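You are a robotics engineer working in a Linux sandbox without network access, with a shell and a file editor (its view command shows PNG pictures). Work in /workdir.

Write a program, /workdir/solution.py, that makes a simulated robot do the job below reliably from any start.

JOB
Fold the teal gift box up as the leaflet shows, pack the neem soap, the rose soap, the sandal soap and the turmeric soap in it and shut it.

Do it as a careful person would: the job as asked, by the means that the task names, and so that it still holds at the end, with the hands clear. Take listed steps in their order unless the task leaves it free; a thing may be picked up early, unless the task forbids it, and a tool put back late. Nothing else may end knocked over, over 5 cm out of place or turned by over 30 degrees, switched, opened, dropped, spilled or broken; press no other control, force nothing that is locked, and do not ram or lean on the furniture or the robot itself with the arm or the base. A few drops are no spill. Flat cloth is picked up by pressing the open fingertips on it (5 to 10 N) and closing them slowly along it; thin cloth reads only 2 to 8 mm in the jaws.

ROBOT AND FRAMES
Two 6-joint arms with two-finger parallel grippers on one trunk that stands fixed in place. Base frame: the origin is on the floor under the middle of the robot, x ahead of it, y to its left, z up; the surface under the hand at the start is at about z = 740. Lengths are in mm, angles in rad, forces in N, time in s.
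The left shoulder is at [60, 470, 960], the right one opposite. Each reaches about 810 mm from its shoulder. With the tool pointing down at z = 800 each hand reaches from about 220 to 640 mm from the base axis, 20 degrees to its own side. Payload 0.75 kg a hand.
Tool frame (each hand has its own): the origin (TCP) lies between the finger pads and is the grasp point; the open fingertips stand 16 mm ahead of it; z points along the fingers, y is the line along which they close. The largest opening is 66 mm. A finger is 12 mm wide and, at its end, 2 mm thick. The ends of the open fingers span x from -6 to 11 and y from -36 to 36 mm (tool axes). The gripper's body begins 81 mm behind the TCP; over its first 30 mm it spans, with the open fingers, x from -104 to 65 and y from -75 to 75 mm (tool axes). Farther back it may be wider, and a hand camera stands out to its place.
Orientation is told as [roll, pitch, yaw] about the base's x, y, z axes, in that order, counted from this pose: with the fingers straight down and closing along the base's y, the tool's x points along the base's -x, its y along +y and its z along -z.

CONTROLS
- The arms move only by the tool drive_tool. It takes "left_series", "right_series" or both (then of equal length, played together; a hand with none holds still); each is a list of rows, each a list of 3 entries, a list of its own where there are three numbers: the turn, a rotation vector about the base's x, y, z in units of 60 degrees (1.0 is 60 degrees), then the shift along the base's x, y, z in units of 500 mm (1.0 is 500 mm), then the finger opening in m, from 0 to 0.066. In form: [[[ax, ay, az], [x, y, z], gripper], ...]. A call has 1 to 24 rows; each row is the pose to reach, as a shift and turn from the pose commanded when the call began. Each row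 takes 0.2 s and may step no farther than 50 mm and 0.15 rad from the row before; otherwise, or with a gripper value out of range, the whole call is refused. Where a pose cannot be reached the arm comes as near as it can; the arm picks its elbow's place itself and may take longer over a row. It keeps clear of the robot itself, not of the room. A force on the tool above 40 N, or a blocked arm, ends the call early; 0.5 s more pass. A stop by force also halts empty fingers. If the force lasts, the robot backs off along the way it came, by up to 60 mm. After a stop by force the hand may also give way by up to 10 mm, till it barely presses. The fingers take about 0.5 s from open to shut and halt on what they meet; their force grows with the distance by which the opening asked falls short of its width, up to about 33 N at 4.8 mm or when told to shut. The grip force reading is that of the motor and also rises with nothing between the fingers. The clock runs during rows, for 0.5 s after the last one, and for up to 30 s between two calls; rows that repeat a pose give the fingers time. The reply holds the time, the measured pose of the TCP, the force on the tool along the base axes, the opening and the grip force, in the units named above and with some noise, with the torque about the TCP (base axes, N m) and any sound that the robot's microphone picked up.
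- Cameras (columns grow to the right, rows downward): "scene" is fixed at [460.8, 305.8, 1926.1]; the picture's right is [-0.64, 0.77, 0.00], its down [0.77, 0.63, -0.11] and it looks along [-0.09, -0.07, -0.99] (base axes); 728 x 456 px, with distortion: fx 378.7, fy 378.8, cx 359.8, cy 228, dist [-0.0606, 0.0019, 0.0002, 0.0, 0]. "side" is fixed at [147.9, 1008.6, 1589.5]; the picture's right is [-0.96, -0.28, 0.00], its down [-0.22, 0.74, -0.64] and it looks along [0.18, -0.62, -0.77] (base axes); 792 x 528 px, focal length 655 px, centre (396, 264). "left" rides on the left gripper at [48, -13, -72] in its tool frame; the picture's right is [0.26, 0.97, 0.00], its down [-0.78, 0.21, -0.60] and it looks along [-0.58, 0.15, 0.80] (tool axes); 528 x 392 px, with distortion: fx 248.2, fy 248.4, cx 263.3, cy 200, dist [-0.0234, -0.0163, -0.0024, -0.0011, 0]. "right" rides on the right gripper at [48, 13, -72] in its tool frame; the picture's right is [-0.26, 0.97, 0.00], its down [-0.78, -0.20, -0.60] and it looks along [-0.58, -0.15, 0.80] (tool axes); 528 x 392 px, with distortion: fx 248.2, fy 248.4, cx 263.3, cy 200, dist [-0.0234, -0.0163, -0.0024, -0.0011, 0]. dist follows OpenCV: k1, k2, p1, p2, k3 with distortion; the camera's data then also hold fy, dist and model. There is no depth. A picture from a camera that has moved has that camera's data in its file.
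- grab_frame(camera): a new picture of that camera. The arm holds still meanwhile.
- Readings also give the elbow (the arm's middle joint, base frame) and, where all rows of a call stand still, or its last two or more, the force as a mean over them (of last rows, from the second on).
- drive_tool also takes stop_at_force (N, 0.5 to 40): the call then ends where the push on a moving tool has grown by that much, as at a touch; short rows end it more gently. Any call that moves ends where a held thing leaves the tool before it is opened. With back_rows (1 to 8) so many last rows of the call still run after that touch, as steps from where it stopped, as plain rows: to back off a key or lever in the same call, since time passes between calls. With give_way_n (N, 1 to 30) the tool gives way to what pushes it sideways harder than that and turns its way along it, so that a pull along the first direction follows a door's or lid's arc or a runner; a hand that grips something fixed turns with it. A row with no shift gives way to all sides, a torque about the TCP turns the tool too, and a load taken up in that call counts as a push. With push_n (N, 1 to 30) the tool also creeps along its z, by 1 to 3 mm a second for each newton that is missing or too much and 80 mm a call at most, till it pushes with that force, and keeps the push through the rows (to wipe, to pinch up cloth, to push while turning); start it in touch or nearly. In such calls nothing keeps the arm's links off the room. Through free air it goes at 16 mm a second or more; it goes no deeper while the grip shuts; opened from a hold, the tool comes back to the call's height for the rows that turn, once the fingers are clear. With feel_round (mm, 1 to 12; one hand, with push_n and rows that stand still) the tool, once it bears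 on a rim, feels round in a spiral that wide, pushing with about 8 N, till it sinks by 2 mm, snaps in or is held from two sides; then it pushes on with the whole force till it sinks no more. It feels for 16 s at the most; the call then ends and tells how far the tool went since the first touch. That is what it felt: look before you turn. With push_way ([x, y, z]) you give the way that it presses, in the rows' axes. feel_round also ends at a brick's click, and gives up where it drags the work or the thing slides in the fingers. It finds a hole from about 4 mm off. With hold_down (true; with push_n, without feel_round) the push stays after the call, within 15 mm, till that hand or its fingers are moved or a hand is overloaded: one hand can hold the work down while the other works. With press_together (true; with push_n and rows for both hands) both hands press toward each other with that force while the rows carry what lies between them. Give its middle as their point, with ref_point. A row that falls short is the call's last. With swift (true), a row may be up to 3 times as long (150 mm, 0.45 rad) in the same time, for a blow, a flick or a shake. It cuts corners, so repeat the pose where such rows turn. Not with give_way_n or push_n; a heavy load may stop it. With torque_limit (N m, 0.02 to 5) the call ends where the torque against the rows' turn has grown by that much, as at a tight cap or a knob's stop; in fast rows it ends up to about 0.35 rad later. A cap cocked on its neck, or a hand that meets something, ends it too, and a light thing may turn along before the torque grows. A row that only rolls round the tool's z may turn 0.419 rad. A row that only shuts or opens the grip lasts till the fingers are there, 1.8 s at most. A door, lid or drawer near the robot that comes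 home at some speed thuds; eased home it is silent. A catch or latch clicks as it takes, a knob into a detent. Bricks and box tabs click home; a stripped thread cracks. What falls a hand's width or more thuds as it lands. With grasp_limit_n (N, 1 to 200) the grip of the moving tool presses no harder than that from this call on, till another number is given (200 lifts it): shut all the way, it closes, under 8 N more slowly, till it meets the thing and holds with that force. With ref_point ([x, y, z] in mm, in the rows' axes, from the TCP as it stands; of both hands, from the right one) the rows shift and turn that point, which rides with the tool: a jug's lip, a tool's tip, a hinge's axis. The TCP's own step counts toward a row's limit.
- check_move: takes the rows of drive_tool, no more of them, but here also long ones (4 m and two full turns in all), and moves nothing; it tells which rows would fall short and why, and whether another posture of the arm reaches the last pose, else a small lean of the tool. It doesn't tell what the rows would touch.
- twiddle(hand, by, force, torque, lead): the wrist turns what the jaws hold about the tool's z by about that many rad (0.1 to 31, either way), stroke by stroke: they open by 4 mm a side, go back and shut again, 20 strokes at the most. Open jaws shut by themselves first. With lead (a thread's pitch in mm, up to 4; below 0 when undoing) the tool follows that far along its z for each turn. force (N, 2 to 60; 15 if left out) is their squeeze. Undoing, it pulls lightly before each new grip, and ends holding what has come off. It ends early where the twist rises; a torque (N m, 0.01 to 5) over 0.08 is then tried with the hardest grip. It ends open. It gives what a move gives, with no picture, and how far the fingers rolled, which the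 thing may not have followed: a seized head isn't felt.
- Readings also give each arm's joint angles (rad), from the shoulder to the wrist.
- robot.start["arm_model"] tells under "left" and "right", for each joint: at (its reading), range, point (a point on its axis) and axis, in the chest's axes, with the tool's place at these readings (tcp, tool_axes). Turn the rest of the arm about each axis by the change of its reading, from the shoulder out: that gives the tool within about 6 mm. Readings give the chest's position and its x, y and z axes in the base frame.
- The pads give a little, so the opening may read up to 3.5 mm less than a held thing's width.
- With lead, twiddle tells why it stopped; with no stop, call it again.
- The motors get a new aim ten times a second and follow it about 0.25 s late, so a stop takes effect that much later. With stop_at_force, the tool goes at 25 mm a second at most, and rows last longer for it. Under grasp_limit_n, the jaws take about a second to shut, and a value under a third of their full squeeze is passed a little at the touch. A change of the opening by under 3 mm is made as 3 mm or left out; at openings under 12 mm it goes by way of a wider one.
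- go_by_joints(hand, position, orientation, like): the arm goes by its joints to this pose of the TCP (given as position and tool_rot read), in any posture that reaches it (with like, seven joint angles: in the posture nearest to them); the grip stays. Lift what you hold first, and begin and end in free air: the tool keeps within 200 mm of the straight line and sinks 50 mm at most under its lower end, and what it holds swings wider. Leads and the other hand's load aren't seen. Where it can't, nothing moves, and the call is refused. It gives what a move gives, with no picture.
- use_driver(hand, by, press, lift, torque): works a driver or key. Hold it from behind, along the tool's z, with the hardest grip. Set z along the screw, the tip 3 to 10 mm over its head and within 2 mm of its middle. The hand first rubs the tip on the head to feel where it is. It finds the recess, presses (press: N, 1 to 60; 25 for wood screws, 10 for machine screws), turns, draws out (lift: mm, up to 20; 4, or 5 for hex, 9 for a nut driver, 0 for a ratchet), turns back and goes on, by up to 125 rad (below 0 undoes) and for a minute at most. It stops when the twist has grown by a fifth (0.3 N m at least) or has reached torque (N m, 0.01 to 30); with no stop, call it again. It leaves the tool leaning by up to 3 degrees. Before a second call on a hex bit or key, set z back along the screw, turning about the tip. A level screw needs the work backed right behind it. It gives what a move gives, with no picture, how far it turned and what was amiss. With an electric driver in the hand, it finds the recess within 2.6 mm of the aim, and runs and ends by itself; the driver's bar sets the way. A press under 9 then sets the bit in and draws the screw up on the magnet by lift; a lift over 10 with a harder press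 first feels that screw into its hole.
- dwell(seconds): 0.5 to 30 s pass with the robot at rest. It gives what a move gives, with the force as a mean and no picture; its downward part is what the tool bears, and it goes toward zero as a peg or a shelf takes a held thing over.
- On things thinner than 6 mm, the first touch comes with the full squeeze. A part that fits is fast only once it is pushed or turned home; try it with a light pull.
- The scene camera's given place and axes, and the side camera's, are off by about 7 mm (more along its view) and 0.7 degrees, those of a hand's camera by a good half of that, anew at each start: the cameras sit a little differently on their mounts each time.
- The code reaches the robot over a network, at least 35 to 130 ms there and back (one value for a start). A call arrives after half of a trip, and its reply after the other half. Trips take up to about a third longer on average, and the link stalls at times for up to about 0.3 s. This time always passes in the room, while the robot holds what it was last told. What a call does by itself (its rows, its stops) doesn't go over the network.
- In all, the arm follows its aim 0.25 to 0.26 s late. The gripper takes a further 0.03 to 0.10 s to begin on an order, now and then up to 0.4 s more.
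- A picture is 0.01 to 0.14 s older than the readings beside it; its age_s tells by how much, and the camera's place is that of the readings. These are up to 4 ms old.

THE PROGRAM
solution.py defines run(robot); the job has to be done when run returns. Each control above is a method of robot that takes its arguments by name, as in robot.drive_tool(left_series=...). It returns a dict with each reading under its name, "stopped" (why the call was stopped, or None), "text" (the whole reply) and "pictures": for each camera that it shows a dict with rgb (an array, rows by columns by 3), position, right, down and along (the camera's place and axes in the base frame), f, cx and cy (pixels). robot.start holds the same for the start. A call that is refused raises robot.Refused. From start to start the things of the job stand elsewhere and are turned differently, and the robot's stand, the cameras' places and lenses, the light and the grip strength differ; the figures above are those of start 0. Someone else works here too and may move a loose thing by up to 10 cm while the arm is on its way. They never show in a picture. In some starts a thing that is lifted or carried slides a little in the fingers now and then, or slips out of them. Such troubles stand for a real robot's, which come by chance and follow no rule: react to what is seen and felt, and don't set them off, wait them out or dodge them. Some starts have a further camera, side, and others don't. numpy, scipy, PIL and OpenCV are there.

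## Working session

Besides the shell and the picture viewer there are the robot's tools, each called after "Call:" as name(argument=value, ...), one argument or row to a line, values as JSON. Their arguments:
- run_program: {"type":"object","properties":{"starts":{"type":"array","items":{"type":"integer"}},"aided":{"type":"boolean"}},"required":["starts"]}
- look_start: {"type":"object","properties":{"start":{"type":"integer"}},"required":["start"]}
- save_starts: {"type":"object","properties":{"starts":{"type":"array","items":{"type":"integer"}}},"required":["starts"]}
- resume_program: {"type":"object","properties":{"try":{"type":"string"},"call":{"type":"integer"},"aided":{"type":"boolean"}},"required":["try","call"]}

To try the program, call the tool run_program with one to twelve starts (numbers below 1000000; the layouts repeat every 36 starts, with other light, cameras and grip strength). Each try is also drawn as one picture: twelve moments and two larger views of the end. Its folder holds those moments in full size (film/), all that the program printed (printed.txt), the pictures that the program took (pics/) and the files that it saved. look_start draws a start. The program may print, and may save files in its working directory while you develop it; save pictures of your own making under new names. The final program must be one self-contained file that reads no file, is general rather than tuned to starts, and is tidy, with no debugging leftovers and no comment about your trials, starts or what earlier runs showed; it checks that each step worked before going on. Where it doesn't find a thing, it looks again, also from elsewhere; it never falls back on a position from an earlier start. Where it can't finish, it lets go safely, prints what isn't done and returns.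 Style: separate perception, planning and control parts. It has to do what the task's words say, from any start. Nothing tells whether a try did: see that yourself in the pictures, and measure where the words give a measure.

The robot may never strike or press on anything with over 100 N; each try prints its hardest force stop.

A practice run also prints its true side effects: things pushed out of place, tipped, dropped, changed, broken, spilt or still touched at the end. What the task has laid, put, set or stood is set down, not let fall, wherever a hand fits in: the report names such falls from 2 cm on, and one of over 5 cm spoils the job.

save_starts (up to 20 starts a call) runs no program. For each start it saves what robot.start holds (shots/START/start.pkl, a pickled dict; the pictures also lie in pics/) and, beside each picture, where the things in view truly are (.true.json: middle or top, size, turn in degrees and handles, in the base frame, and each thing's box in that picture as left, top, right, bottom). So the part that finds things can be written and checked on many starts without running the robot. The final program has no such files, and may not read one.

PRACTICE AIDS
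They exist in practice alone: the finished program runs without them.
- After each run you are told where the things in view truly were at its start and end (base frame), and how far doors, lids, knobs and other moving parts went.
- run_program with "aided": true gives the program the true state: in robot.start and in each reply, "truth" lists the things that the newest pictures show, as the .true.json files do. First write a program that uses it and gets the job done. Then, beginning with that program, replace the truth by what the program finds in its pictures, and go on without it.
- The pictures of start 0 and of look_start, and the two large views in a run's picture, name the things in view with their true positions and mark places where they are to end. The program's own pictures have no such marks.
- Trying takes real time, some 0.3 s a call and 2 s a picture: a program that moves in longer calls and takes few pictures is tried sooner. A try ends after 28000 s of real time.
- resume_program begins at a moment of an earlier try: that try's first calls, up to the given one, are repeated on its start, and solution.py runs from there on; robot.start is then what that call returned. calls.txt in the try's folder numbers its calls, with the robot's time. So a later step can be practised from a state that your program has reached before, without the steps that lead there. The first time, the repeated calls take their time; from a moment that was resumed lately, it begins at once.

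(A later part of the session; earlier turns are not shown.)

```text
truly, at the start (base frame, mm): teal gift box middle [270.0, 199.0, 741.0], turned -90.0 degrees; neem soap middle [368.0, -38.0, 754.0], turned -42.0 degrees; teal gift box inside top [271.0, 199.0, 743.0], turned -90.0 degrees; rose soap middle [308.0, -98.0, 754.0], turned -47.0 degrees; sandal soap middle [441.0, -111.0, 754.0], turned -49.0 degrees; turmeric soap middle [382.0, -171.0, 754.0], turned -43.0 degrees; guest soap tray middle [375.0, -104.0, 747.0], turned -135.0 degrees; teal gift box back wall middle [360.0, 198.0, 741.0], turned to -0.0 degrees (shut 90.0, open 0.0); teal gift box right back ear middle [360.0, 73.0, 741.0], turned to 0.0 degrees (shut 90.0, open 0.0); teal gift box lid middle [446.0, 198.0, 741.0], turned to -0.0 degrees (shut 90.0, open 0.0); teal gift box right side middle [269.0, 73.0, 741.0], turned to 0.0 degrees (shut 90.0, open 0.0); teal gift box left back ear middle [360.0, 324.0, 741.0], turned to 0.0 degrees (shut 90.0, open 0.0); teal gift box left lid wing middle [449.0, 313.0, 741.0], turned to 0.0 degrees (shut 90.0, open 0.0); teal gift box right lid wing middle [448.0, 83.0, 741.0], turned to 0.0 degrees (shut 90.0, open 0.0); teal gift box left side middle [270.0, 324.0, 741.0], turned to 0.0 degrees (shut 90.0, open 0.0); teal gift box lid flap middle [527.0, 198.0, 741.0], turned to 0.0 degrees (shut 90.0, open 0.0)
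truly, at the end (base frame, mm): teal gift box middle [413.0, 129.0, 741.0], turned -7.0 degrees; neem soap middle [372.0, 115.0, 753.0], turned -7.0 degrees; teal gift box inside top [413.0, 130.0, 743.0], turned -7.0 degrees; rose soap middle [451.0, 106.0, 753.0], turned 173.0 degrees; sandal soap middle [373.0, 168.0, 753.0], turned 174.0 degrees; turmeric soap middle [457.0, 159.0, 753.0], turned 172.0 degrees; guest soap tray middle [374.0, -109.0, 747.0], turned -135.0 degrees; teal gift box left back ear middle [346.0, 200.0, 766.0], turned to 89.8 degrees (shut 90.0, open 0.0); teal gift box back wall middle [421.0, 195.0, 766.0], turned to 89.5 degrees (shut 90.0, open 0.0); teal gift box left lid wing middle [316.0, 143.0, 771.0], turned to 87.7 degrees (shut 90.0, open 0.0); teal gift box left side middle [312.0, 140.0, 766.0], turned to 89.4 degrees (shut 90.0, open 0.0); teal gift box lid middle [414.0, 134.0, 789.0], turned to 91.0 degrees (shut 90.0, open 0.0); box leaflet middle [525.0, 630.0, 873.0], turned -90.0 degrees; teal gift box right back ear middle [495.0, 183.0, 766.0], turned to 89.6 degrees (shut 90.0, open 0.0)
truly, parts that move: teal gift box back wall turns from 90 (shut) to 0 (open) degrees: -0 at the start, -0.5 to 90.5 on the way, 89.5 at the end; teal gift box right back ear turns from 90 (shut) to 0 (open) degrees: 0 at the start, -26.3 to 147.4 on the way, 89.6 at the end; teal gift box lid turns from 90 (shut) to 0 (open) degrees: -0 at the start, -0.1 to 91 on the way, 91 at the end; teal gift box right side turns from 90 (shut) to 0 (open) degrees: 0 at the start, 0 to 145.6 on the way, 89.6 at the end; teal gift box left back ear turns from 90 (shut) to 0 (open) degrees: 0 at the start, -6.8 to 152.2 on the way, 89.8 at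 the end; teal gift box left lid wing turns from 90 (shut) to 0 (open) degrees: 0 at the start, 0 to 102.4 on the way, 87.7 at the end; teal gift box right lid wing turns from 90 (shut) to 0 (open) degrees: 0 at the start, 0 to 156.1 on the way, 90.2 at the end; teal gift box left side turns from 90 (shut) to 0 (open) degrees: 0 at the start, 0 to 139.1 on the way, 89.4 at the end
DONE 795 1730.7

start 34: the program ran to its end; ended at 1730 s after 791 calls; force stops 1, the hardest at 40 N; side effects: none; picture: runs/103_start34/film.png
truly, at the start (base frame, mm): teal gift box middle [290.0, 170.0, 741.0], turned -101.0 degrees; neem soap middle [507.0, -176.0, 754.0], turned 174.0 degrees; teal gift box inside top [292.0, 170.0, 743.0], turned -101.0 degrees; rose soap middle [519.0, -93.0, 754.0], turned 169.0 degrees; sandal soap middle [404.0, -160.0, 754.0], turned 167.0 degrees; turmeric soap middle [417.0, -77.0, 754.0], turned 173.0 degrees; guest soap tray middle [462.0, -126.0, 747.0], turned 81.0 degrees; teal gift box right back ear middle [356.0, 30.0, 741.0], turned to 0.0 degrees (shut 90.0, open 0.0); teal gift box right side middle [267.0, 47.0, 741.0], turned to 0.0 degrees (shut 90.0, open 0.0); teal gift box right lid wing middle [445.0, 25.0, 741.0], turned to 0.0 degrees (shut 90.0, open 0.0); teal gift box back wall middle [380.0, 154.0, 741.0], turned to -0.0 degrees (shut 90.0, open 0.0); teal gift box front wall middle [201.0, 187.0, 741.0], turned to -0.0 degrees (shut 90.0, open 0.0); teal gift box lid middle [464.0, 138.0, 741.0], turned to -0.0 degrees (shut 90.0, open 0.0); teal gift box left side middle [313.0, 294.0, 741.0], turned to 0.0 degrees (shut 90.0, open 0.0); teal gift box left back ear middle [402.0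, 277.0, 741.0], turned to 0.0 degrees (shut 90.0, open 0.0); teal gift box right front ear middle [176.0, 64.0, 741.0], turned to -0.0 degrees (shut 90.0, open 0.0)
truly, at the end (base frame, mm): teal gift box middle [367.0, 86.0, 741.0], turned 13.0 degrees; neem soap middle [332.0, 57.0, 753.0], turned -165.0 degrees; teal gift box inside top [366.0, 88.0, 743.0], turned 13.0 degrees; rose soap middle [414.0, 76.0, 753.0], turned 12.0 degrees; sandal soap middle [320.0, 111.0, 753.0], turned 14.0 degrees; turmeric soap middle [403.0, 131.0, 753.0], turned 14.0 degrees; guest soap tray middle [456.0, -121.0, 747.0], turned 81.0 degrees; teal gift box back wall middle [352.0, 152.0, 766.0], turned to 87.1 degrees (shut 90.0, open 0.0); teal gift box left back ear middle [280.0, 131.0, 766.0], turned to 89.4 degrees (shut 90.0, open 0.0); teal gift box right back ear middle [425.0, 164.0, 766.0], turned to 89.4 degrees (shut 90.0, open 0.0); box leaflet middle [572.0, 566.0, 873.0], turned -98.0 degrees; teal gift box lid middle [365.0, 93.0, 792.0], turned to 90.1 degrees (shut 90.0, open 0.0); teal gift box left lid wing middle [271.0, 68.0, 775.0], turned to 87.7 degrees (shut 90.0, open 0.0)
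truly, parts that move: teal gift box right back ear turns from 90 (shut) to 0 (open) degrees: 0 at the start, -18.3 to 148.3 on the way, 89.4 at the end; teal gift box right side turns from 90 (shut) to 0 (open) degrees: 0 at the start, 0 to 143.8 on the way, 89.4 at the end; teal gift box right lid wing turns from 90 (shut) to 0 (open) degrees: 0 at the start, 0 to 153.1 on the way, 91.2 at the end; teal gift box back wall turns from 90 (shut) to 0 (open) degrees: -0 at the start, -1.6 to 90.5 on the way, 87.1 at the end; teal gift box front wall turns from 90 (shut) to 0 (open) degrees: -0 at the start, -0.8 to 90.6 on the way, 89.4 at the end; teal gift box lid turns from 90 (shut) to 0 (open) degrees: -0 at the start, -0.2 to 90.4 on the way, 90.1 at the end; teal gift box left side turns from 90 (shut) to 0 (open) degrees: 0 at the start, 0 to 150.4 on the way, 89.4 at the end; teal gift box left back ear turns from 90 (shut) to 0 (open) degrees: 0 at the start, -47.3 to 148.2 on the way, 89.4 at the end
DONE 791 1729.8

start 35: the program ran to its end; ended at 1752 s after 811 calls; force stops 1, the hardest at 40 N; side effects: none; picture: runs/103_start35/film.png
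truly, at the start (base frame, mm): teal gift box middle [292.0, 153.0, 741.0], turned -74.0 degrees; neem soap middle [520.0, -205.0, 754.0], turned -177.0 degrees; teal gift box inside top [293.0, 153.0, 743.0], turned -74.0 degrees; rose soap middle [519.0, -121.0, 754.0], turned 178.0 degrees; sandal soap middle [416.0, -205.0, 754.0], turned 176.0 degrees; turmeric soap middle [415.0, -121.0, 754.0], turned -178.0 degrees; teal gift box right side middle [326.0, 32.0, 741.0], turned to 0.0 degrees (shut 90.0, open 0.0); teal gift box right back ear middle [413.0, 56.0, 741.0], turned to 0.0 degrees (shut 90.0, open 0.0); teal gift box back wall middle [379.0, 177.0, 741.0], turned to -0.0 degrees (shut 90.0, open 0.0); teal gift box right front ear middle [237.0, 7.0, 741.0], turned to -0.0 degrees (shut 90.0, open 0.0); teal gift box right lid wing middle [495.0, 91.0, 741.0], turned to 0.0 degrees (shut 90.0, open 0.0); teal gift box front wall middle [204.0, 128.0, 741.0], turned to -0.0 degrees (shut 90.0, open 0.0); teal gift box lid middle [461.0, 200.0, 741.0], turned to -0.0 degrees (shut 90.0, open 0.0); teal gift box inner wall middle [152.0, 113.0, 741.0], turned to -0.0 degrees (shut 90.0, open 0.0); teal gift box left side middle [258.0, 274.0, 741.0], turned to 0.0 degrees (shut 90.0, open 0.0); teal gift box left back ear middle [345.0, 298.0, 741.0], turned to 0.0 degrees (shut 90.0, open 0.0)
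truly, at the end (base frame, mm): teal gift box middle [357.0, 16.0, 741.0], turned 4.0 degrees; neem soap middle [316.0, -1.0, 753.0], turned -176.0 degrees; teal gift box inside top [356.0, 18.0, 743.0], turned 4.0 degrees; rose soap middle [396.0, 3.0, 753.0], turned 5.0 degrees; sandal soap middle [311.0, 50.0, 753.0], turned 4.0 degrees; turmeric soap middle [394.0, 55.0, 753.0], turned 5.0 degrees; guest soap tray middle [459.0, -157.0, 747.0], turned 91.0 degrees; teal gift box wall top middle [361.0, -47.0, 790.0], turned to 86.6 degrees (shut 90.0, open 0.0); teal gift box right front ear middle [434.0, -42.0, 766.0], turned to 89.6 degrees (shut 90.0, open 0.0); teal gift box front wall middle [362.0, -51.0, 766.0], turned to 89.4 degrees (shut 90.0, open 0.0); teal gift box inner wall middle [361.0, -44.0, 766.0], turned to 93.2 degrees (shut 90.0, open 0.0); teal gift box lid flap middle [361.0, -40.0, 769.0], turned to 89.3 degrees (shut 90.0, open 0.0); box leaflet middle [565.0, 560.0, 873.0], turned -92.0 degrees
truly, parts that move: teal gift box right side turns from 90 (shut) to 0 (open) degrees: 0 at the start, 0 to 146.8 on the way, 89.2 at the end; teal gift box right back ear turns from 90 (shut) to 0 (open) degrees: 0 at the start, -27.9 to 148.6 on the way, 89.6 at the end; teal gift box back wall turns from 90 (shut) to 0 (open) degrees: -0 at the start, -2 to 90.5 on the way, 90 at the end; teal gift box right front ear turns from 90 (shut) to 0 (open) degrees: -0 at the start, -27.9 to 148.1 on the way, 89.6 at the end; teal gift box right lid wing turns from 90 (shut) to 0 (open) degrees: 0 at the start, 0 to 157.3 on the way, 93.7 at the end; teal gift box front wall turns from 90 (shut) to 0 (open) degrees: -0 at the start, -1.5 to 90.6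 on the way, 89.4 at the end; teal gift box lid turns from 90 (shut) to 0 (open) degrees: -0 at the start, -1 to 90.2 on the way, 90.2 at the end; teal gift box inner wall turns from 90 (shut) to 0 (open) degrees: -0 at the start, -3.7 to 130.1 on the way, 93.2 at the end
DONE 811 1751.5

start 43: the program ran to its end; ended at 1656 s after 787 calls; force stops 0; side effects: none; picture: runs/103_start43/film.png
truly, at the start (base frame, mm): teal gift box middle [345.0, 65.0, 741.0], turned -79.0 degrees; neem soap middle [372.0, -197.0, 754.0], turned 9.0 degrees; teal gift box inside top [346.0, 66.0, 743.0], turned -79.0 degrees; rose soap middle [382.0, -280.0, 754.0], turned 4.0 degrees; sandal soap middle [476.0, -185.0, 754.0], turned 2.0 degrees; turmeric soap middle [485.0, -269.0, 754.0], turned 8.0 degrees; teal gift box back wall middle [434.0, 82.0, 741.0], turned to -0.0 degrees (shut 90.0, open 0.0); teal gift box front wall middle [255.0, 48.0, 741.0], turned to -0.0 degrees (shut 90.0, open 0.0); teal gift box right side middle [368.0, -58.0, 741.0], turned to 0.0 degrees (shut 90.0, open 0.0); teal gift box wall top middle [229.0, 43.0, 741.0], turned to -0.0 degrees (shut 90.0, open 0.0); teal gift box right back ear middle [457.0, -41.0, 741.0], turned to 0.0 degrees (shut 90.0, open 0.0); teal gift box left side middle [321.0, 189.0, 741.0], turned to 0.0 degrees (shut 90.0, open 0.0); teal gift box right front ear middle [277.0, -75.0, 741.0], turned to -0.0 degrees (shut 90.0, open 0.0); teal gift box inner wall middle [202.0, 38.0, 741.0], turned to -0.0 degrees (shut 90.0, open 0.0); teal gift box left back ear middle [410.0, 205.0, 741.0], turned to 0.0 degrees (shut 90.0, open 0.0); teal gift box lid middle [518.0, 98.0,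 741.0], turned to -0.0 degrees (shut 90.0, open 0.0)
truly, at the end (base frame, mm): teal gift box middle [358.0, 10.0, 741.0], turned -2.0 degrees; neem soap middle [315.0, -3.0, 753.0], turned -3.0 degrees; teal gift box inside top [358.0, 12.0, 743.0], turned -2.0 degrees; rose soap middle [397.0, -7.0, 753.0], turned 178.0 degrees; sandal soap middle [317.0, 48.0, 753.0], turned 178.0 degrees; turmeric soap middle [402.0, 45.0, 753.0], turned 179.0 degrees; guest soap tray middle [433.0, -238.0, 747.0], turned -84.0 degrees; teal gift box right front ear middle [428.0, -55.0, 766.0], turned to 89.6 degrees (shut 90.0, open 0.0); teal gift box wall top middle [356.0, -53.0, 789.0], turned to 94.6 degrees (shut 90.0, open 0.0); teal gift box front wall middle [356.0, -57.0, 766.0], turned to 89.4 degrees (shut 90.0, open 0.0); teal gift box inner wall middle [356.0, -49.0, 765.0], turned to 84.5 degrees (shut 90.0, open 0.0); teal gift box lid flap middle [356.0, -46.0, 766.0], turned to 88.4 degrees (shut 90.0, open 0.0); teal gift box left front ear middle [284.0, -51.0, 766.0], turned to 89.6 degrees (shut 90.0, open 0.0); teal gift box right side middle [459.0, 7.0, 766.0], turned to 89.8 degrees (shut 90.0, open 0.0); teal gift box right lid wing middle [454.0, 10.0, 770.0], turned to 92.0 degrees (shut 90.0, open 0.0); box leaflet middle [600.0, 568.0, 873.0], turned -90.0 degrees
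truly, parts that move: teal gift box back wall turns from 90 (shut) to 0 (open) degrees: -0 at the start, -2.7 to 90.5 on the way, 90.2 at the end; teal gift box front wall turns from 90 (shut) to 0 (open) degrees: -0 at the start, -1.3 to 90.7 on the way, 89.4 at the end; teal gift box right side turns from 90 (shut) to 0 (open) degrees: 0 at the start, 0 to 140.5 on the way, 89.8 at the end; teal gift box wall top turns from 90 (shut) to 0 (open) degrees: -0 at the start, -0.2 to 112.9 on the way, 94.6 at the end; teal gift box right back ear turns from 90 (shut) to 0 (open) degrees: 0 at the start, -12.5 to 148.4 on the way, 89.7 at the end; teal gift box left side turns from 90 (shut) to 0 (open) degrees: 0 at the start, 0 to 142.7 on the way, 89.7 at the end; teal gift box right front ear turns from 90 (shut) to 0 (open) degrees: -0 at the start, -12.5 to 147.8 on the way, 89.6 at the end; teal gift box inner wall turns from 90 (shut) to 0 (open) degrees: -0 at the start, -3 to 110.7 on the way, 84.5 at the end
DONE 787 1655.8

start 46: the program ran to its end; ended at 1603 s after 767 calls; force stops 0; side effects: none; picture: runs/103_start46/film.png
truly, at the start (base frame, mm): teal gift box middle [274.0, 34.0, 741.0], turned -83.0 degrees; neem soap middle [314.0, -264.0, 754.0], turned 48.0 degrees; teal gift box inside top [275.0, 34.0, 743.0], turned -83.0 degrees; rose soap middle [373.0, -323.0, 754.0], turned 43.0 degrees; sandal soap middle [387.0, -190.0, 754.0], turned 41.0 degrees; turmeric soap middle [446.0, -249.0, 754.0], turned 47.0 degrees; teal gift box back wall middle [364.0, 46.0, 741.0], turned to -0.0 degrees (shut 90.0, open 0.0); teal gift box right side middle [289.0, -91.0, 741.0], turned to 0.0 degrees (shut 90.0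, open 0.0); teal gift box right back ear middle [379.0, -79.0, 741.0], turned to 0.0 degrees (shut 90.0, open 0.0); teal gift box front wall middle [183.0, 23.0, 741.0], turned to -0.0 degrees (shut 90.0, open 0.0); guest soap tray middle [380.0, -256.0, 747.0], turned -45.0 degrees; teal gift box right front ear middle [198.0, -102.0, 741.0], turned to -0.0 degrees (shut 90.0, open 0.0); teal gift box wall top middle [156.0, 19.0, 741.0], turned to -0.0 degrees (shut 90.0, open 0.0); teal gift box lid middle [448.0, 56.0, 741.0], turned to -0.0 degrees (shut 90.0, open 0.0); teal gift box left side middle [258.0, 159.0, 741.0], turned to 0.0 degrees (shut 90.0, open 0.0); teal gift box inner wall middle [130.0, 16.0, 741.0], turned to -0.0 degrees (shut 90.0, open 0.0)
truly, at the end (base frame, mm): teal gift box middle [360.0, 15.0, 741.0], turned -18.0 degrees; neem soap middle [319.0, 8.0, 753.0], turned -16.0 degrees; teal gift box inside top [361.0, 16.0, 743.0], turned -18.0 degrees; rose soap middle [394.0, -18.0, 753.0], turned 160.0 degrees; sandal soap middle [335.0, 63.0, 753.0], turned 163.0 degrees; turmeric soap middle [414.0, 36.0, 753.0], turned 162.0 degrees; guest soap tray middle [379.0, -257.0, 747.0], turned -45.0 degrees; teal gift box right front ear middle [410.0, -68.0, 766.0], turned to 89.6 degrees (shut 90.0, open 0.0); teal gift box wall top middle [341.0, -46.0, 789.0], turned to 93.4 degrees (shut 90.0, open 0.0); teal gift box front wall middle [340.0, -49.0, 766.0], turned to 89.4 degrees (shut 90.0, open 0.0); teal gift box inner wall middle [342.0, -42.0, 766.0], turned to 85.7 degrees (shut 90.0, open 0.0); teal gift box right side middle [457.0, -16.0, 766.0], turned to 89.7 degrees (shut 90.0, open 0.0); teal gift box lid flap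 middle [343.0, -38.0, 768.0], turned to 86.2 degrees (shut 90.0, open 0.0); teal gift box right lid wing middle [454.0, -11.0, 770.0], turned to 89.0 degrees (shut 90.0, open 0.0); teal gift box left back ear middle [309.0, 98.0, 766.0], turned to 89.4 degrees (shut 90.0, open 0.0); box leaflet middle [630.0, 512.0, 873.0], turned -80.0 degrees
truly, parts that move: teal gift box back wall turns from 90 (shut) to 0 (open) degrees: -0 at the start, -0.8 to 90.5 on the way, 89.1 at the end; teal gift box right side turns from 90 (shut) to 0 (open) degrees: 0 at the start, 0 to 143.9 on the way, 89.7 at the end; teal gift box right back ear turns from 90 (shut) to 0 (open) degrees: 0 at the start, -22.1 to 150 on the way, 89.4 at the end; teal gift box front wall turns from 90 (shut) to 0 (open) degrees: -0 at the start, -0.6 to 90.6 on the way, 89.4 at the end; teal gift box right front ear turns from 90 (shut) to 0 (open) degrees: -0 at the start, -22.1 to 148.5 on the way, 89.6 at the end; teal gift box wall top turns from 90 (shut) to 0 (open) degrees: -0 at the start, -0.2 to 106.2 on the way, 93.4 at the end; teal gift box lid turns from 90 (shut) to 0 (open) degrees: -0 at the start, -0.1 to 93.4 on the way, 93.4 at the end; teal gift box left side turns from 90 (shut) to 0 (open) degrees: 0 at the start, 0 to 141.4 on the way, 89.6 at the end
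DONE 767 1602.8

start 47: the program ran to its end; ended at 1484 s after 718 calls; force stops 0; side effects: none; picture: runs/103_start47/film.png
truly, at the start (base frame, mm): teal gift box middle [308.0, 143.0, 741.0], turned -101.0 degrees; neem soap middle [352.0, -230.0, 754.0], turned 102.0 degrees; teal gift box inside top [310.0, 143.0, 743.0], turned -101.0 degrees; rose soap middle [435.0, -217.0, 754.0], turned 97.0 degrees; sandal soap middle [336.0, -127.0, 754.0], turned 95.0 degrees; turmeric soap middle [419.0, -115.0, 754.0], turned 101.0 degrees; teal gift box right side middle [283.0, 20.0, 741.0], turned to 0.0 degrees (shut 90.0, open 0.0); teal gift box front wall middle [219.0, 161.0, 741.0], turned to -0.0 degrees (shut 90.0, open 0.0); teal gift box right front ear middle [193.0, 38.0, 741.0], turned to -0.0 degrees (shut 90.0, open 0.0); teal gift box wall top middle [192.0, 166.0, 741.0], turned to -0.0 degrees (shut 90.0, open 0.0); teal gift box right back ear middle [372.0, 2.0, 741.0], turned to 0.0 degrees (shut 90.0, open 0.0); teal gift box back wall middle [397.0, 125.0, 741.0], turned to -0.0 degrees (shut 90.0, open 0.0); teal gift box inner wall middle [166.0, 172.0, 741.0], turned to -0.0 degrees (shut 90.0, open 0.0); guest soap tray middle [386.0, -172.0, 747.0], turned 9.0 degrees; teal gift box left side middle [333.0, 266.0, 741.0], turned to 0.0 degrees (shut 90.0, open 0.0); teal gift box left front ear middle [242.0, 284.0, 741.0], turned to -0.0 degrees (shut 90.0, open 0.0)
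truly, at the end (base frame, mm): teal gift box middle [395.0, 49.0, 741.0], turned 5.0 degrees; neem soap middle [357.0, 26.0, 753.0], turned 4.0 degrees; teal gift box inside top [395.0, 51.0, 743.0], turned 5.0 degrees; rose soap middle [436.0, 33.0, 753.0], turned -174.0 degrees; sandal soap middle [353.0, 79.0, 753.0], turned -175.0 degrees; turmeric soap middle [433.0, 88.0, 753.0], turned -175.0 degrees; guest soap tray middle [395.0, -174.0, 747.0], turned 9.0 degrees; teal gift box wall top middle [401.0, -14.0, 789.0], turned to 92.2 degrees (shut 90.0, open 0.0); box leaflet middle [527.0, 615.0, 873.0], turned -90.0 degrees; teal gift box front wall middle [402.0, -17.0, 766.0], turned to 89.4 degrees (shut 90.0, open 0.0); teal gift box lid flap middle [401.0, -5.0, 781.0], turned to 90.4 degrees (shut 90.0, open 0.0); teal gift box right front ear middle [474.0, -7.0, 766.0], turned to 89.6 degrees (shut 90.0, open 0.0); teal gift box inner wall middle [401.0, -10.0, 766.0], turned to 86.9 degrees (shut 90.0, open 0.0); teal gift box left back ear middle [315.0, 105.0, 766.0], turned to 89.4 degrees (shut 90.0, open 0.0); teal gift box back wall middle [389.0, 117.0, 766.0], turned to 86.9 degrees (shut 90.0, open 0.0); teal gift box left front ear middle [329.0, -21.0, 766.0], turned to 89.6 degrees (shut 90.0, open 0.0)
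truly, parts that move: teal gift box right side turns from 90 (shut) to 0 (open) degrees: 0 at the start, 0 to 140.2 on the way, 89.5 at the end; teal gift box front wall turns from 90 (shut) to 0 (open) degrees: -0 at the start, -2.6 to 90.5 on the way, 89.4 at the end; teal gift box right front ear turns from 90 (shut) to 0 (open) degrees: -0 at the start, -9.2 to 148.2 on the way, 89.6 at the end; teal gift box wall top turns from 90 (shut) to 0 (open) degrees: -0 at the start, -0.1 to 109.7 on the way, 92.2 at the end; teal gift box right back ear turns from 90 (shut) to 0 (open) degrees: 0 at the start, -9.4 to 147.5 on the way, 89.8 at the end; teal gift box back wall turns from 90 (shut) to 0 (open) degrees: -0 at the start, -2 to 90.5 on the way, 86.9 at the end; teal gift box inner wall turns from 90 (shut) to 0 (open) degrees: -0 at the start, -2.7 to 110.5 on the way, 86.9 at the end; teal gift box left side turns from 90 (shut) to 0 (open) degrees: 0 at the start, 0 to 146.8 on the way, 89.5 at the end
DONE 718 1483.9

start 54: the program ran to its end; ended at 1669 s after 797 calls; force stops 1, the hardest at 40 N; side effects: none; picture: runs/103_start54/film.png
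truly, at the start (base frame, mm): teal gift box middle [291.0, 197.0, 741.0], turned -88.0 degrees; neem soap middle [332.0, -126.0, 754.0], turned 47.0 degrees; teal gift box inside top [293.0, 197.0, 743.0], turned -88.0 degrees; rose soap middle [390.0, -187.0, 754.0], turned 42.0 degrees; sandal soap middle [407.0, -54.0, 754.0], turned 40.0 degrees; turmeric soap middle [465.0, -115.0, 754.0], turned 46.0 degrees; teal gift box back wall middle [382.0, 200.0, 741.0], turned to -0.0 degrees (shut 90.0, open 0.0); teal gift box lid middle [468.0, 203.0, 741.0], turned to -0.0 degrees (shut 90.0, open 0.0); teal gift box right back ear middle [386.0, 74.0, 741.0], turned to 0.0 degrees (shut 90.0, open 0.0); guest soap tray middle [399.0, -121.0, 747.0], turned -46.0 degrees; teal gift box left back ear middle [377.0, 325.0, 741.0], turned to 0.0 degrees (shut 90.0, open 0.0); teal gift box right side middle [295.0, 71.0, 741.0], turned to 0.0 degrees (shut 90.0, open 0.0); teal gift box left side middle [287.0, 323.0, 741.0], turned to 0.0 degrees (shut 90.0, open 0.0); teal gift box right lid wing middle [474.0, 88.0, 741.0], turned to 0.0 degrees (shut 90.0, open 0.0); teal gift box left lid wing middle [467.0, 318.0, 741.0], turned to 0.0 degrees (shut 90.0, open 0.0); teal gift box front wall middle [201.0, 194.0, 741.0], turned to -0.0 degrees (shut 90.0, open 0.0)
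truly, at the end (base frame, mm): teal gift box middle [387.0, 122.0, 741.0], turned 4.0 degrees; neem soap middle [347.0, 103.0, 753.0], turned 4.0 degrees; teal gift box inside top [387.0, 123.0, 743.0], turned 4.0 degrees; rose soap middle [429.0, 106.0, 753.0], turned -175.0 degrees; sandal soap middle [344.0, 154.0, 753.0], turned -175.0 degrees; turmeric soap middle [424.0, 159.0, 753.0], turned -175.0 degrees; guest soap tray middle [390.0, -125.0, 747.0], turned -45.0 degrees; teal gift box left back ear middle [308.0, 179.0, 766.0], turned to 89.6 degrees (shut 90.0, open 0.0); teal gift box back wall middle [382.0, 188.0, 766.0], turned to 89.7 degrees (shut 90.0, open 0.0); teal gift box lid middle [386.0, 127.0, 789.0], turned to 91.0 degrees (shut 90.0, open 0.0); box leaflet middle [520.0, 615.0, 873.0], turned -90.0 degrees; teal gift box left lid wing middle [289.0, 117.0, 771.0], turned to 87.8 degrees (shut 90.0, open 0.0); teal gift box right back ear middle [456.0, 191.0, 766.0], turned to 89.6 degrees (shut 90.0, open 0.0); teal gift box left side middle [285.0, 114.0, 766.0], turned to 89.6 degrees (shut 90.0, open 0.0)
truly, parts that move: teal gift box back wall turns from 90 (shut) to 0 (open) degrees: -0 at the start, -2.5 to 90.5 on the way, 89.7 at the end; teal gift box lid turns from 90 (shut) to 0 (open) degrees: -0 at the start, -0.1 to 91 on the way, 91 at the end; teal gift box right back ear turns from 90 (shut) to 0 (open) degrees: 0 at the start, -27.6 to 148.3 on the way, 89.6 at the end; teal gift box left back ear turns from 90 (shut) to 0 (open) degrees: 0 at the start, -29.1 to 148.4 on the way, 89.6 at the end; teal gift box right side turns from 90 (shut) to 0 (open) degrees: 0 at the start, 0 to 146 on the way, 89.7 at the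 end; teal gift box left side turns from 90 (shut) to 0 (open) degrees: 0 at the start, 0 to 148.5 on the way, 89.6 at the end; teal gift box right lid wing turns from 90 (shut) to 0 (open) degrees: 0 at the start, 0 to 153.8 on the way, 89.5 at the end; teal gift box left lid wing turns from 90 (shut) to 0 (open) degrees: 0 at the start, 0 to 105.2 on the way, 87.8 at the end
DONE 797 1668.8

start 55: the program ran to its end; ended at 1549 s after 734 calls; force stops 0; side effects: none; picture: runs/103_start55/film.png
truly, at the start (base frame, mm): teal gift box middle [275.0, 112.0, 741.0], turned -120.0 degrees; neem soap middle [422.0, -205.0, 754.0], turned -65.0 degrees; teal gift box inside top [276.0, 111.0, 743.0], turned -120.0 degrees; rose soap middle [344.0, -236.0, 754.0], turned -70.0 degrees; sandal soap middle [461.0, -301.0, 754.0], turned -72.0 degrees; turmeric soap middle [383.0, -332.0, 754.0], turned -66.0 degrees; teal gift box back wall middle [353.0, 66.0, 741.0], turned to -0.0 degrees (shut 90.0, open 0.0); teal gift box lid middle [427.0, 23.0, 741.0], turned to -0.0 degrees (shut 90.0, open 0.0); teal gift box right back ear middle [290.0, -42.0, 741.0], turned to 0.0 degrees (shut 90.0, open 0.0); teal gift box right lid wing middle [372.0, -78.0, 741.0], turned to 0.0 degrees (shut 90.0, open 0.0); guest soap tray middle [403.0, -268.0, 747.0], turned -158.0 degrees; teal gift box right side middle [212.0, 3.0, 741.0], turned to 0.0 degrees (shut 90.0, open 0.0); teal gift box lid flap middle [497.0, -18.0, 741.0], turned to 0.0 degrees (shut 90.0, open 0.0); teal gift box left back ear middle [416.0, 175.0, 741.0], turned to 0.0 degrees (shut 90.0, open 0.0); teal gift box left lid wing middle [488.0, 121.0, 741.0], turned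 to 0.0 degrees (shut 90.0, open 0.0); teal gift box left side middle [338.0, 220.0, 741.0], turned to 0.0 degrees (shut 90.0, open 0.0)
truly, at the end (base frame, mm): teal gift box middle [391.0, -31.0, 741.0], turned 14.0 degrees; neem soap middle [358.0, -57.0, 753.0], turned 13.0 degrees; teal gift box inside top [390.0, -29.0, 743.0], turned 14.0 degrees; rose soap middle [437.0, -37.0, 753.0], turned 15.0 degrees; sandal soap middle [340.0, -8.0, 753.0], turned -166.0 degrees; turmeric soap middle [419.0, 13.0, 753.0], turned -165.0 degrees; guest soap tray middle [415.0, -272.0, 747.0], turned -158.0 degrees; teal gift box wall top middle [406.0, -92.0, 789.0], turned to 90.7 degrees (shut 90.0, open 0.0); teal gift box front wall middle [407.0, -96.0, 766.0], turned to 89.4 degrees (shut 90.0, open 0.0); teal gift box inner wall middle [405.0, -89.0, 766.0], turned to 88.9 degrees (shut 90.0, open 0.0); teal gift box lid flap middle [404.0, -86.0, 767.0], turned to 88.7 degrees (shut 90.0, open 0.0); teal gift box left front ear middle [336.0, -110.0, 766.0], turned to 89.6 degrees (shut 90.0, open 0.0); box leaflet middle [526.0, 576.0, 873.0], turned -92.0 degrees; teal gift box lid middle [389.0, -26.0, 788.0], turned to 91.1 degrees (shut 90.0, open 0.0); teal gift box left lid wing middle [295.0, -53.0, 770.0], turned to 87.7 degrees (shut 90.0, open 0.0); teal gift box left side middle [292.0, -56.0, 766.0], turned to 89.3 degrees (shut 90.0, open 0.0)
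truly, parts that move: teal gift box back wall turns from 90 (shut) to 0 (open) degrees: -0 at the start, -0.8 to 90.5 on the way, 90.2 at the end; teal gift box lid turns from 90 (shut) to 0 (open) degrees: -0 at the start, -0.3 to 91.1 on the way, 91.1 at the end; teal gift box right back ear turns from 90 (shut) to 0 (open) degrees: 0 at the start, -18.2 to 148.5 on the way, 89.9 at the end; teal gift box right lid wing turns from 90 (shut) to 0 (open) degrees: 0 at the start, 0 to 159.3 on the way, 91.5 at the end; teal gift box right side turns from 90 (shut) to 0 (open) degrees: 0 at the start, 0 to 142.6 on the way, 89.3 at the end; teal gift box lid flap turns from 90 (shut) to 0 (open) degrees: 0 at the start, 0 to 128.6 on the way, 88.7 at the end; teal gift box left back ear turns from 90 (shut) to 0 (open) degrees: 0 at the start, -15.7 to 151.1 on the way, 89.9 at the end; teal gift box left lid wing turns from 90 (shut) to 0 (open) degrees: 0 at the start, 0 to 94.9 on the way, 87.7 at the end
DONE 734 1548.3

start 61: the program ran to its end; ended at 1466 s after 693 calls; force stops 0; side effects: none; picture: runs/103_start61/film.png
truly, at the start (base frame, mm): teal gift box middle [324.0, 86.0, 741.0], turned -86.0 degrees; neem soap middle [350.0, -369.0, 754.0], turned 112.0 degrees; teal gift box inside top [326.0, 86.0, 743.0], turned -86.0 degrees; rose soap middle [430.0, -341.0, 754.0], turned 107.0 degrees; sandal soap middle [316.0, -271.0, 754.0], turned 105.0 degrees; turmeric soap middle [396.0, -243.0, 754.0], turned 111.0 degrees; teal gift box right side middle [332.0, -39.0, 741.0], turned to 0.0 degrees (shut 90.0, open 0.0); guest soap tray middle [373.0, -306.0, 747.0], turned 19.0 degrees; teal gift box right back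 ear middle [422.0, -33.0, 741.0], turned to 0.0 degrees (shut 90.0, open 0.0); teal gift box back wall middle [415.0, 92.0, 741.0], turned to -0.0 degrees (shut 90.0, open 0.0); teal gift box right front ear middle [240.0, -45.0, 741.0], turned to -0.0 degrees (shut 90.0, open 0.0); teal gift box front wall middle [234.0, 81.0, 741.0], turned to -0.0 degrees (shut 90.0, open 0.0); teal gift box right lid wing middle [510.0, -17.0, 741.0], turned to 0.0 degrees (shut 90.0, open 0.0); teal gift box wall top middle [206.0, 79.0, 741.0], turned to -0.0 degrees (shut 90.0, open 0.0); teal gift box lid middle [500.0, 97.0, 741.0], turned to -0.0 degrees (shut 90.0, open 0.0); teal gift box inner wall middle [180.0, 77.0, 741.0], turned to -0.0 degrees (shut 90.0, open 0.0)
truly, at the end (base frame, mm): teal gift box inside top [334.0, -29.0, 743.0], turned -19.0 degrees; guest soap tray middle [371.0, -309.0, 747.0], turned 19.0 degrees; teal gift box wall top middle [312.0, -90.0, 789.0], turned to 91.1 degrees (shut 90.0, open 0.0); teal gift box right side middle [429.0, -64.0, 766.0], turned to 89.6 degrees (shut 90.0, open 0.0); teal gift box right lid wing middle [425.0, -59.0, 770.0], turned to 93.0 degrees (shut 90.0, open 0.0); teal gift box front wall middle [311.0, -93.0, 766.0], turned to 89.4 degrees (shut 90.0, open 0.0); teal gift box inner wall middle [313.0, -86.0, 766.0], turned to 88.0 degrees (shut 90.0, open 0.0); teal gift box lid flap middle [314.0, -83.0, 767.0], turned to 88.2 degrees (shut 90.0, open 0.0); teal gift box lid middle [335.0, -25.0, 788.0], turned to 91.9 degrees (shut 90.0, open 0.0)
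truly, parts that move: teal gift box right side turns from 90 (shut) to 0 (open) degrees: 0 at the start, 0 to 144.6 on the way, 89.6 at the end; teal gift box right back ear turns from 90 (shut) to 0 (open) degrees: 0 at the start, -22.5 to 147.9 on the way, 84.6 at the end; teal gift box back wall turns from 90 (shut) to 0 (open) degrees: -0 at the start, -1.3 to 90.5 on the way, 89.6 at the end; teal gift box right front ear turns from 90 (shut) to 0 (open) degrees: -0 at the start, -22.5 to 148.7 on the way, 89.6 at the end; teal gift box front wall turns from 90 (shut) to 0 (open) degrees: -0 at the start, -1.9 to 90.6 on the way, 89.4 at the end; teal gift box right lid wing turns from 90 (shut) to 0 (open) degrees: 0 at the start, 0 to 156.2 on the way, 93 at the end; teal gift box wall top turns from 90 (shut) to 0 (open) degrees: -0 at the start, -0.1 to 107.7 on the way, 91.1 at the end; teal gift box lid turns from 90 (shut) to 0 (open) degrees: -0 at the start, -0.1 to 91.9 on the way, 91.9 at the end
DONE 693 1465.4
```

```bash
cd /workdir; for s in 28 29 31 32 34 35 43 46 47 54 55 61; do echo "=== $s"; awk '/== shutting/{f=1} f' runs/103_start$s/log.txt | grep -v "^   \(touch\|pinch\|widths\|slack\)" | grep -v "tray" | cut -c1-175; done
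```

```text
=== 28
== shutting the lid
  carry [400.   0.  95.]
695 t1440 look [397  -1  94] e [-1.3  2.5  0.5] 385/2  fw=82(89) wt=63(91) lfe=83(90) rfe=82(90) 1.1s
  raise_lid
716 t1487 look [397  -1  95] e [-1.9  1.6  0.1] 365/4  fw=83(89) wt=63(91) bw=29 l=4(0) f=51(51) lfe=83(90) rfe=82(90) 2.5s
  close_lid
737 t1535 look [398  -8  95] e [-0.7  1.2  0.1] 173/13  fw=96(89) wt=63(92) bw=88(90) l=61(58) f=47(50) lfe=83(90) lw=85(87) rw=97 1.7s
  tuck_flap
757 t1577 look [398 -19  95] e [-1.  -1.2  0.4] 352/2  fw=91(89) wt=62(92) bw=99 l=78(91) f=90(89) lfe=83(90) lw=90 rfe=82(90) rw=90(94) 2.5s
  press_lid
768 t1597 look [398 -18  95] e [-0.9 -0.3  0.2] 422/1  fw=86(89) wt=61(92) bw=99 l=78(91) f=90(89) lfe=83(90) lw=90 rfe=82(90) rw=90(94) 2.8s
  push_box [390.  81.  95.]
781 t1626 look [390  79  94] e [-1.1 -0.   0.5] 385/0  wt=61(92) bw=100(90) l=77(91) lbe=85(90) rfe=83(90) 1.2s
791 t1656 look [390  79  94] e [-1.1  0.3  0.5] 404/0  wt=61(92) bw=101(90) l=76(91) 1.2s
== seeing that the lid holds
=== 29
== shutting the lid
  raise_lid
719 t1532 look [344 -27  70] e [-0.9  1.   0.3] 400/3  bw=28 l=4(0) f=48(51) lw=58(50) rfe=84(90) 2.3s
  close_lid
740 t1584 look [342 -34  71] e [-1.3 -0.5  0.3] 155/23  fw=90(89) wt=10(94) bw=88(90) l=64(58) f=38(48) lbe=81(90) lw=96(87) rw=88 1.6s
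  tuck_flap
758 t1626 look [339 -43  70] e [-1.2  0.   0.2] 285/2  wt=10(94) bw=87 l=88(91) f=90(89) lw=90 rfe=84(90) rbe=83(90) rw=90(92) 3.4s
  press_lid
771 t1652 look [339 -43  70] e [-1.3 -0.   0.3] 293/5  wt=10(94) bw=87 l=87(91) f=91(89) lw=90 rfe=84(90) rbe=83(90) rw=90(92) 2.9s
  push_box [397. 116.  70.]
784 t1687 look [397 115  70] e [-1.6  0.1  0.2] 319/5  lbe=82(90) 0.9s
794 t1720 look [398 114  70] e [-1.1 -0.8  0.1] 312/11  wt=24 l=84(91) lbe=81(90) 1.2s
== seeing that the lid holds
=== 31
== shutting the lid
  carry [400. -10.  95.]
688 t1436 look [396 -11  93] e [-2.   1.5  0.1] 329/2  fw=84(89) wt=72(92) rfe=83(90) 1.2s
  raise_lid
710 t1485 look [395 -11  94] e [-1.8  1.7 -0.2] 351/2  fw=83(89) wt=79(92) bw=29 l=3(0) f=50(50) rfe=83(90) 2.6s
  close_lid
   stop 724 stopped in row 3 (left hand): the held thing left the tool;  holder F [ 0  1 17] -> [-3 -1  1]
   again 725 ['r2'] [ 3  2 15]
733 t1536 look [396 -13  94] e [-0.7  0.8 -0.1] 166/10  fw=95(89) wt=79(92) bw=92(90) l=58(60) f=47(48) lfe=83(90) lbe=80(90) lw=81(87) rw=94(91) 1.6s
  tuck_flap
752 t1577 look [397 -22  93] e [-2.1  0.1  0. ] 314/2  fw=87(89) wt=79(92) bw=88 l=87(91) f=90(90) lfe=83(90) lw=90 rfe=83(90) rw=86(91) 3.3s
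  press_lid
762 t1598 look [397 -21  93] e [-1.9  0.1 -0. ] 332/2  wt=79(92) bw=89 l=86(91) f=91(89) lw=90 rfe=83(90) rw=86(91) 3.2s
  push_box [389.  98.  94.]
775 t1629 look [390  96  93] e [-1.3  0.4 -0. ] 292/2  lbe=80(89) rbe=83(89) 1.2s
786 t1663 look [390  95  93] e [-1.4  0.  -0. ] 272/1  lbe=80(89) rbe=83(89) 0.9s
== seeing that the lid holds
=== 32
== shutting the lid
  carry [400.  20.  85.]
701 t1511 look [398  18  83] e [-2.4  1.2 -0.3] 391/0  iw=76(87) rfe=81(90) 0.7s
  raise_lid
723 t1558 look [398  18  83] e [-2.2  0.9 -0.2] 391/5  iw=76(87) bw=28 l=4(0) f=49(50) rfe=81(90) 2.6s
  close_lid
744 t1608 look [399  15  84] e [-1.6 -0.7 -0.4] 169/8  iw=76(87) bw=89(90) l=61(60) f=49(49) lbe=81(90) lw=87(87) rw=90 1.6s
  tuck_flap
762 t1648 look [397   8  83] e [-1.5 -0.6 -0.2] 310/0  iw=76(87) bw=85 l=93 f=90(90) lw=90 rfe=81(90) rw=90(90) 3.0s
  press_lid
773 t1670 look [397   8  83] e [-1.7 -0.2 -0.4] 310/0  iw=76(87) bw=85 l=89 f=90(89) lw=90 rfe=81(90) rw=90(90) 3.6s
  push_box [412. 127.  83.]
784 t1693 look [412 126  83] e [-1.5 -1.3 -0.3] 342/1  iw=-0 lbe=81(90) rbe=83(90) 1.3s
795 t1731 look [412 127  83] e [-2.1 -0.6 -0.3] 343/2  l=85(91) lbe=81(90) rbe=83(90) 2.1s
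== seeing that the lid holds
=== 34
== shutting the lid
  carry [390. -20. 105.]
693 t1508 look [388 -22 104] e [-2.5  2.6 -0.3] 394/4  fw=82(89) wt=62(91) lfe=82(90) rfe=82(90) 1.1s
  raise_lid
716 t1558 look [389 -21 103] e [-2.7  2.1 -0.5] 348/6  fw=82(89) wt=61(91) bw=30 l=2(0) f=48(51) lfe=82(90) rfe=81(90) 2.4s
  close_lid
737 t1606 look [391 -27 104] e [-1.6  1.3 -0.2] 156/7  fw=92(89) wt=61(92) bw=85(90) l=64(57) f=43(51) lfe=83(90) lbe=84(90) lw=85(87) rw=89 1.6s
  tuck_flap
757 t1647 look [393 -36 103] e [-2.5  0.1 -0.1] 387/0  fw=83(89) wt=61(92) bw=86 l=88(90) f=91(90) lfe=83(90) lw=90(88) rfe=82(90) rw=90(91) 3.3s
  press_lid
768 t1669 look [393 -36 103] e [-2.5  0.2 -0.3] 380/0  fw=84(89) wt=61(92) bw=84 l=89(90) f=91(90) lfe=83(90) lw=90(88) rfe=82(90) rw=90(91) 3.1s
  push_box [364.  90. 103.]
781 t1699 look [364  89 103] e [-1.7  0.1 -0.3] 358/8  lbe=84(89) rbe=83(89) 0.9s
791 t1730 look [363  90 103] e [-2.2  0.5 -0.3] 333/8  lbe=84(89) rbe=83(89) 1.3s
== seeing that the lid holds
=== 35
== shutting the lid
  carry [360.  30.  95.]
730 t1556 look [358  28  94] e [-1.   1.8 -0.2] 395/0  fw=83(89) wt=74(85) iw=85(94) rfe=82(90) 1.1s
  raise_lid
751 t1604 look [357  29  94] e [-1.4  1.  -0.4] 304/3  fw=83(89) wt=72(85) iw=85(94) bw=19 l=16(0) f=43(47) rfe=81(90) 2.0s
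  close_lid
771 t1652 look [359  26  95] e [ 0.1 -0.4 -0.2] 150/28  fw=83(89) wt=72(86) iw=85(93) bw=92(90) l=57(58) f=48(48) lbe=81(90) lw=90(87) rfe=81(90) rw=90(94) 1.1s
  tuck_flap
790 t1692 look [359  19  94] e [-2.2 -0.   0.2] 326/0  fw=88(89) wt=72(86) iw=85(93) bw=90 l=85 f=91(90) lw=90 rfe=81(90) rw=90(94) 3.5s
  press_lid
801 t1715 look [359  18  94] e [-1.5 -0.4  0.1] 333/0  wt=71(87) iw=85(93) bw=88 l=87 f=90(89) lw=90 rfe=82(90) rw=90 2.9s
811 t1752 look [359  19  94] e [-2.  -0.   0.1] 310/0  wt=71(87) iw=85(93) rfe=82(90) 0.8s
== seeing that the lid holds
=== 43
== shutting the lid
  carry [360.  30.  90.]
704 t1462 look [358  26  89] e [-0.6  1.6  0. ] 403/2  fw=84(89) wt=84(94) rfe=83(90) 1.3s
  raise_lid
726 t1510 look [357  26  89] e [0.  0.6 0.3] 324/3  wt=85(94) bw=28 l=4(0) f=51(51) lfe=84(90) rfe=83(90) 1.5s
  close_lid
747 t1558 look [358  18  89] e [-0.7 -0.   0.3] 152/6  fw=94(89) wt=85(95) bw=87(90) l=61(57) f=41(45) lfe=84(90) lbe=84(90) lw=88(88) rw=86(92) 1.7s
  tuck_flap
766 t1598 look [358  12  88] e [-0.9  0.1  0.2] 328/1  fw=86(89) wt=85(95) bw=91 l=85(92) f=90(89) lfe=84(90) lw=90 rfe=83(90) rw=90(92) 3.4s
  press_lid
777 t1620 look [358  12  88] e [-0.9  0.5  0. ] 313/2  wt=85(95) bw=104 l=74 f=91(88) lfe=84(90) lw=90 rfe=83(90) rw=90(92) 3.1s
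787 t1656 look [358  12  88] e [-0.8  0.4  0.1] 341/10  wt=85(95) rfe=83(90) 0.9s
== seeing that the lid holds
=== 46
== shutting the lid
  raise_lid
691 t1432 look [337 -31  73] e [-1.1  0.9 -0.2] 393/1  wt=62(93) bw=28 l=4(0) f=51(52) rfe=83(90) 2.3s
  close_lid
712 t1481 look [335 -35  73] e [-0.8  0.3 -0.4] 185/21  wt=61(94) bw=87(90) l=64(58) f=43(51) lw=88(87) rfe=83(90) rw=88(89) 1.7s
  tuck_flap
733 t1525 look [334 -42  72] e [-0.5  0.8 -0.4] 347/10  wt=61(94) bw=89 l=90(93) f=85(87) lw=90 rfe=83(90) rw=90(89) 4.4s
  press_lid
746 t1550 look [335 -42  72] e [-0.3  0.6 -0.3] 354/5  wt=60(94) bw=88 l=90(93) f=86(87) lw=91 rfe=83(90) rw=90(89) 3.8s
  push_box [353.  15.  72.]
756 t1569 look [354  19  72] e [-0.4  0.9  0.4] 352/0  fw=84(89) wt=60(93) rfe=83(90) 1.0s
767 t1603 look [354  19  72] e [-0.8  0.9  0. ] 311/0  wt=59(93) rfe=83(90) 1.2s
== seeing that the lid holds
=== 47
== shutting the lid
  carry [400. -20.  95.]
624 t1274 look [399 -20  94] e [-0.5  2.1 -0. ] 411/1  iw=80(87) rfe=83(90) 1.1s
  raise_lid
646 t1321 look [398 -20  95] e [-0.2  1.1 -0.2] 345/6  iw=80(87) bw=25 l=9(0) f=40(45) rfe=83(90) 2.3s
  close_lid
666 t1367 look [401 -30  96] e [-0.7 -0.3  0.4] 175/10  iw=80(87) bw=88(90) l=60(57) f=42(45) lbe=82(90) lw=82(87) rw=91 1.7s
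  tuck_flap
686 t1407 look [402 -41  95] e [-1.2 -0.5 -0.1] 368/0  iw=80(87) bw=90 l=86(87) f=88(92) lw=90 rfe=84(90) rw=90(89) 3.2s
  press_lid
697 t1428 look [403 -40  95] e [-1.   1.  -0.3] 364/0  iw=80(87) bw=89 l=86(90) f=89(90) lw=88 rfe=84(90) rw=90(89) 3.3s
  push_box [394.  49.  96.]
708 t1448 look [394  50  95] e [-0.4  1.2  0.4] 306/1  iw=80(87) lbe=83(89) rfe=84(90) 1.2s
718 t1484 look [394  50  95] e [-0.3  1.4  0.3] 299/2  iw=80(87) lbe=83(89) rfe=84(90) 1.2s
== seeing that the lid holds
=== 54
== shutting the lid
  carry [400. -10.  95.]
703 t1450 look [397 -11  94] e [-1.6  1.7  0.1] 388/3  fw=84(89) wt=66(93) iw=78(86) lfe=84(90) rfe=83(90) 1.1s
  raise_lid
724 t1497 look [397 -12  94] e [-1.7  1.2 -0.4] 368/3  wt=66(93) iw=78(86) bw=28 l=5(0) f=53(52) lfe=83(90) rfe=83(90) 1.9s
  close_lid
744 t1543 look [398 -19  95] e [-0.8  0.5 -0.4] 191/4  fw=94(89) wt=66(94) iw=78(86) bw=90(90) l=57(57) f=50(51) lfe=83(90) lbe=77(90) lw=98(88) rw=90(90) 1.4s
  tuck_flap
763 t1582 look [400 -31  94] e [-0.2 -1.  -0. ] 368/4  fw=89(89) wt=66(94) iw=78(86) bw=98 l=80(91) f=90(90) lfe=84(90) lw=90 rfe=83(90) rw=90(90) 3.3s
  press_lid
774 t1603 look [400 -29  94] e [-0.9  0.3 -0.1] 324/3  wt=66(94) iw=78(86) bw=91 l=85(91) f=91(89) lfe=83(90) lw=90 rfe=83(90) rw=90(90) 2.8s
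  push_box [389. 120.  94.]
787 t1634 look [390 119  94] e [-1.1 -0.2 -0.2] 333/1  l=84(91) lbe=79(90) 1.2s
797 t1669 look [390 119  94] e [-1.2  0.   0. ] 323/1  l=83(91) lbe=82(90) 0.9s
== seeing that the lid holds
=== 55
== shutting the lid
  carry [390. -20. 105.]
651 t1360 look [387 -20 104] e [-0.3  1.2  0.2] 338/3  fw=84(89) wt=78(90) lfe=84(90) 1.3s
  raise_lid
674 t1408 look [386 -18 104] e [-0.6  2.4  0.2] 331/6  fw=84(89) wt=78(90) bw=31 l=0(0) f=53(50) lfe=83(90) 2.6s
  close_lid
694 t1454 look [387 -21 105] e [-0.8  0.3  0.5] 164/4  wt=78(90) bw=90(90) l=57(58) f=52(52) lfe=83(90) lbe=83(90) lw=91(87) rw=92(92) 1.6s
  tuck_flap
713 t1493 look [389 -26 104] e [-1.   2.3  0. ] 324/8  wt=78(90) bw=86 l=88(91) f=84(89) lfe=83(90) lw=91(88) rw=94 3.6s
  press_lid
724 t1513 look [389 -27 104] e [-0.9  1.3 -0.1] 341/8  wt=78(91) bw=85 l=89(91) f=91(89) lfe=83(90) lw=90(88) rw=90 2.6s
734 t1548 look [389 -27 104] e [-1.   0.9 -0.1] 318/8  wt=78(91) lfe=83(90) 1.2s
== seeing that the lid holds
=== 61
== shutting the lid
  raise_lid
631 t1311 look [341 -14  72] e [-0.5  1.4 -0.3] 348/6  fw=82(89) wt=72(91) iw=78(88) bw=23 l=11(0) f=42(46) 2.4s
  close_lid
650 t1358 look [340 -18  72] e [-0.4 -1.3 -0.2] 132/15  fw=92(89) wt=72(91) iw=78(88) bw=89(90) l=62(59) f=43(48) lbe=78(90) lw=85(88) rw=90(93) 1.8s
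  tuck_flap
670 t1401 look [338 -28  71] e [-0.8 -2.6 -0.1] 308/2  wt=72(91) iw=78(88) bw=87 l=92(92) f=90(88) lw=90 rw=90(93) 4.6s
  press_lid
683 t1427 look [338 -27  71] e [nan nan nan] 296/2  wt=71(91) iw=78(88) bw=88 l=90(92) f=82(88) lw=90 rs=92(90) rw=91(93) 3.7s
693 t1465 look [338 -26  70] e [nan nan nan] 280/9  wt=71(91) iw=78(88) 1.3s
== seeing that the lid holds
```

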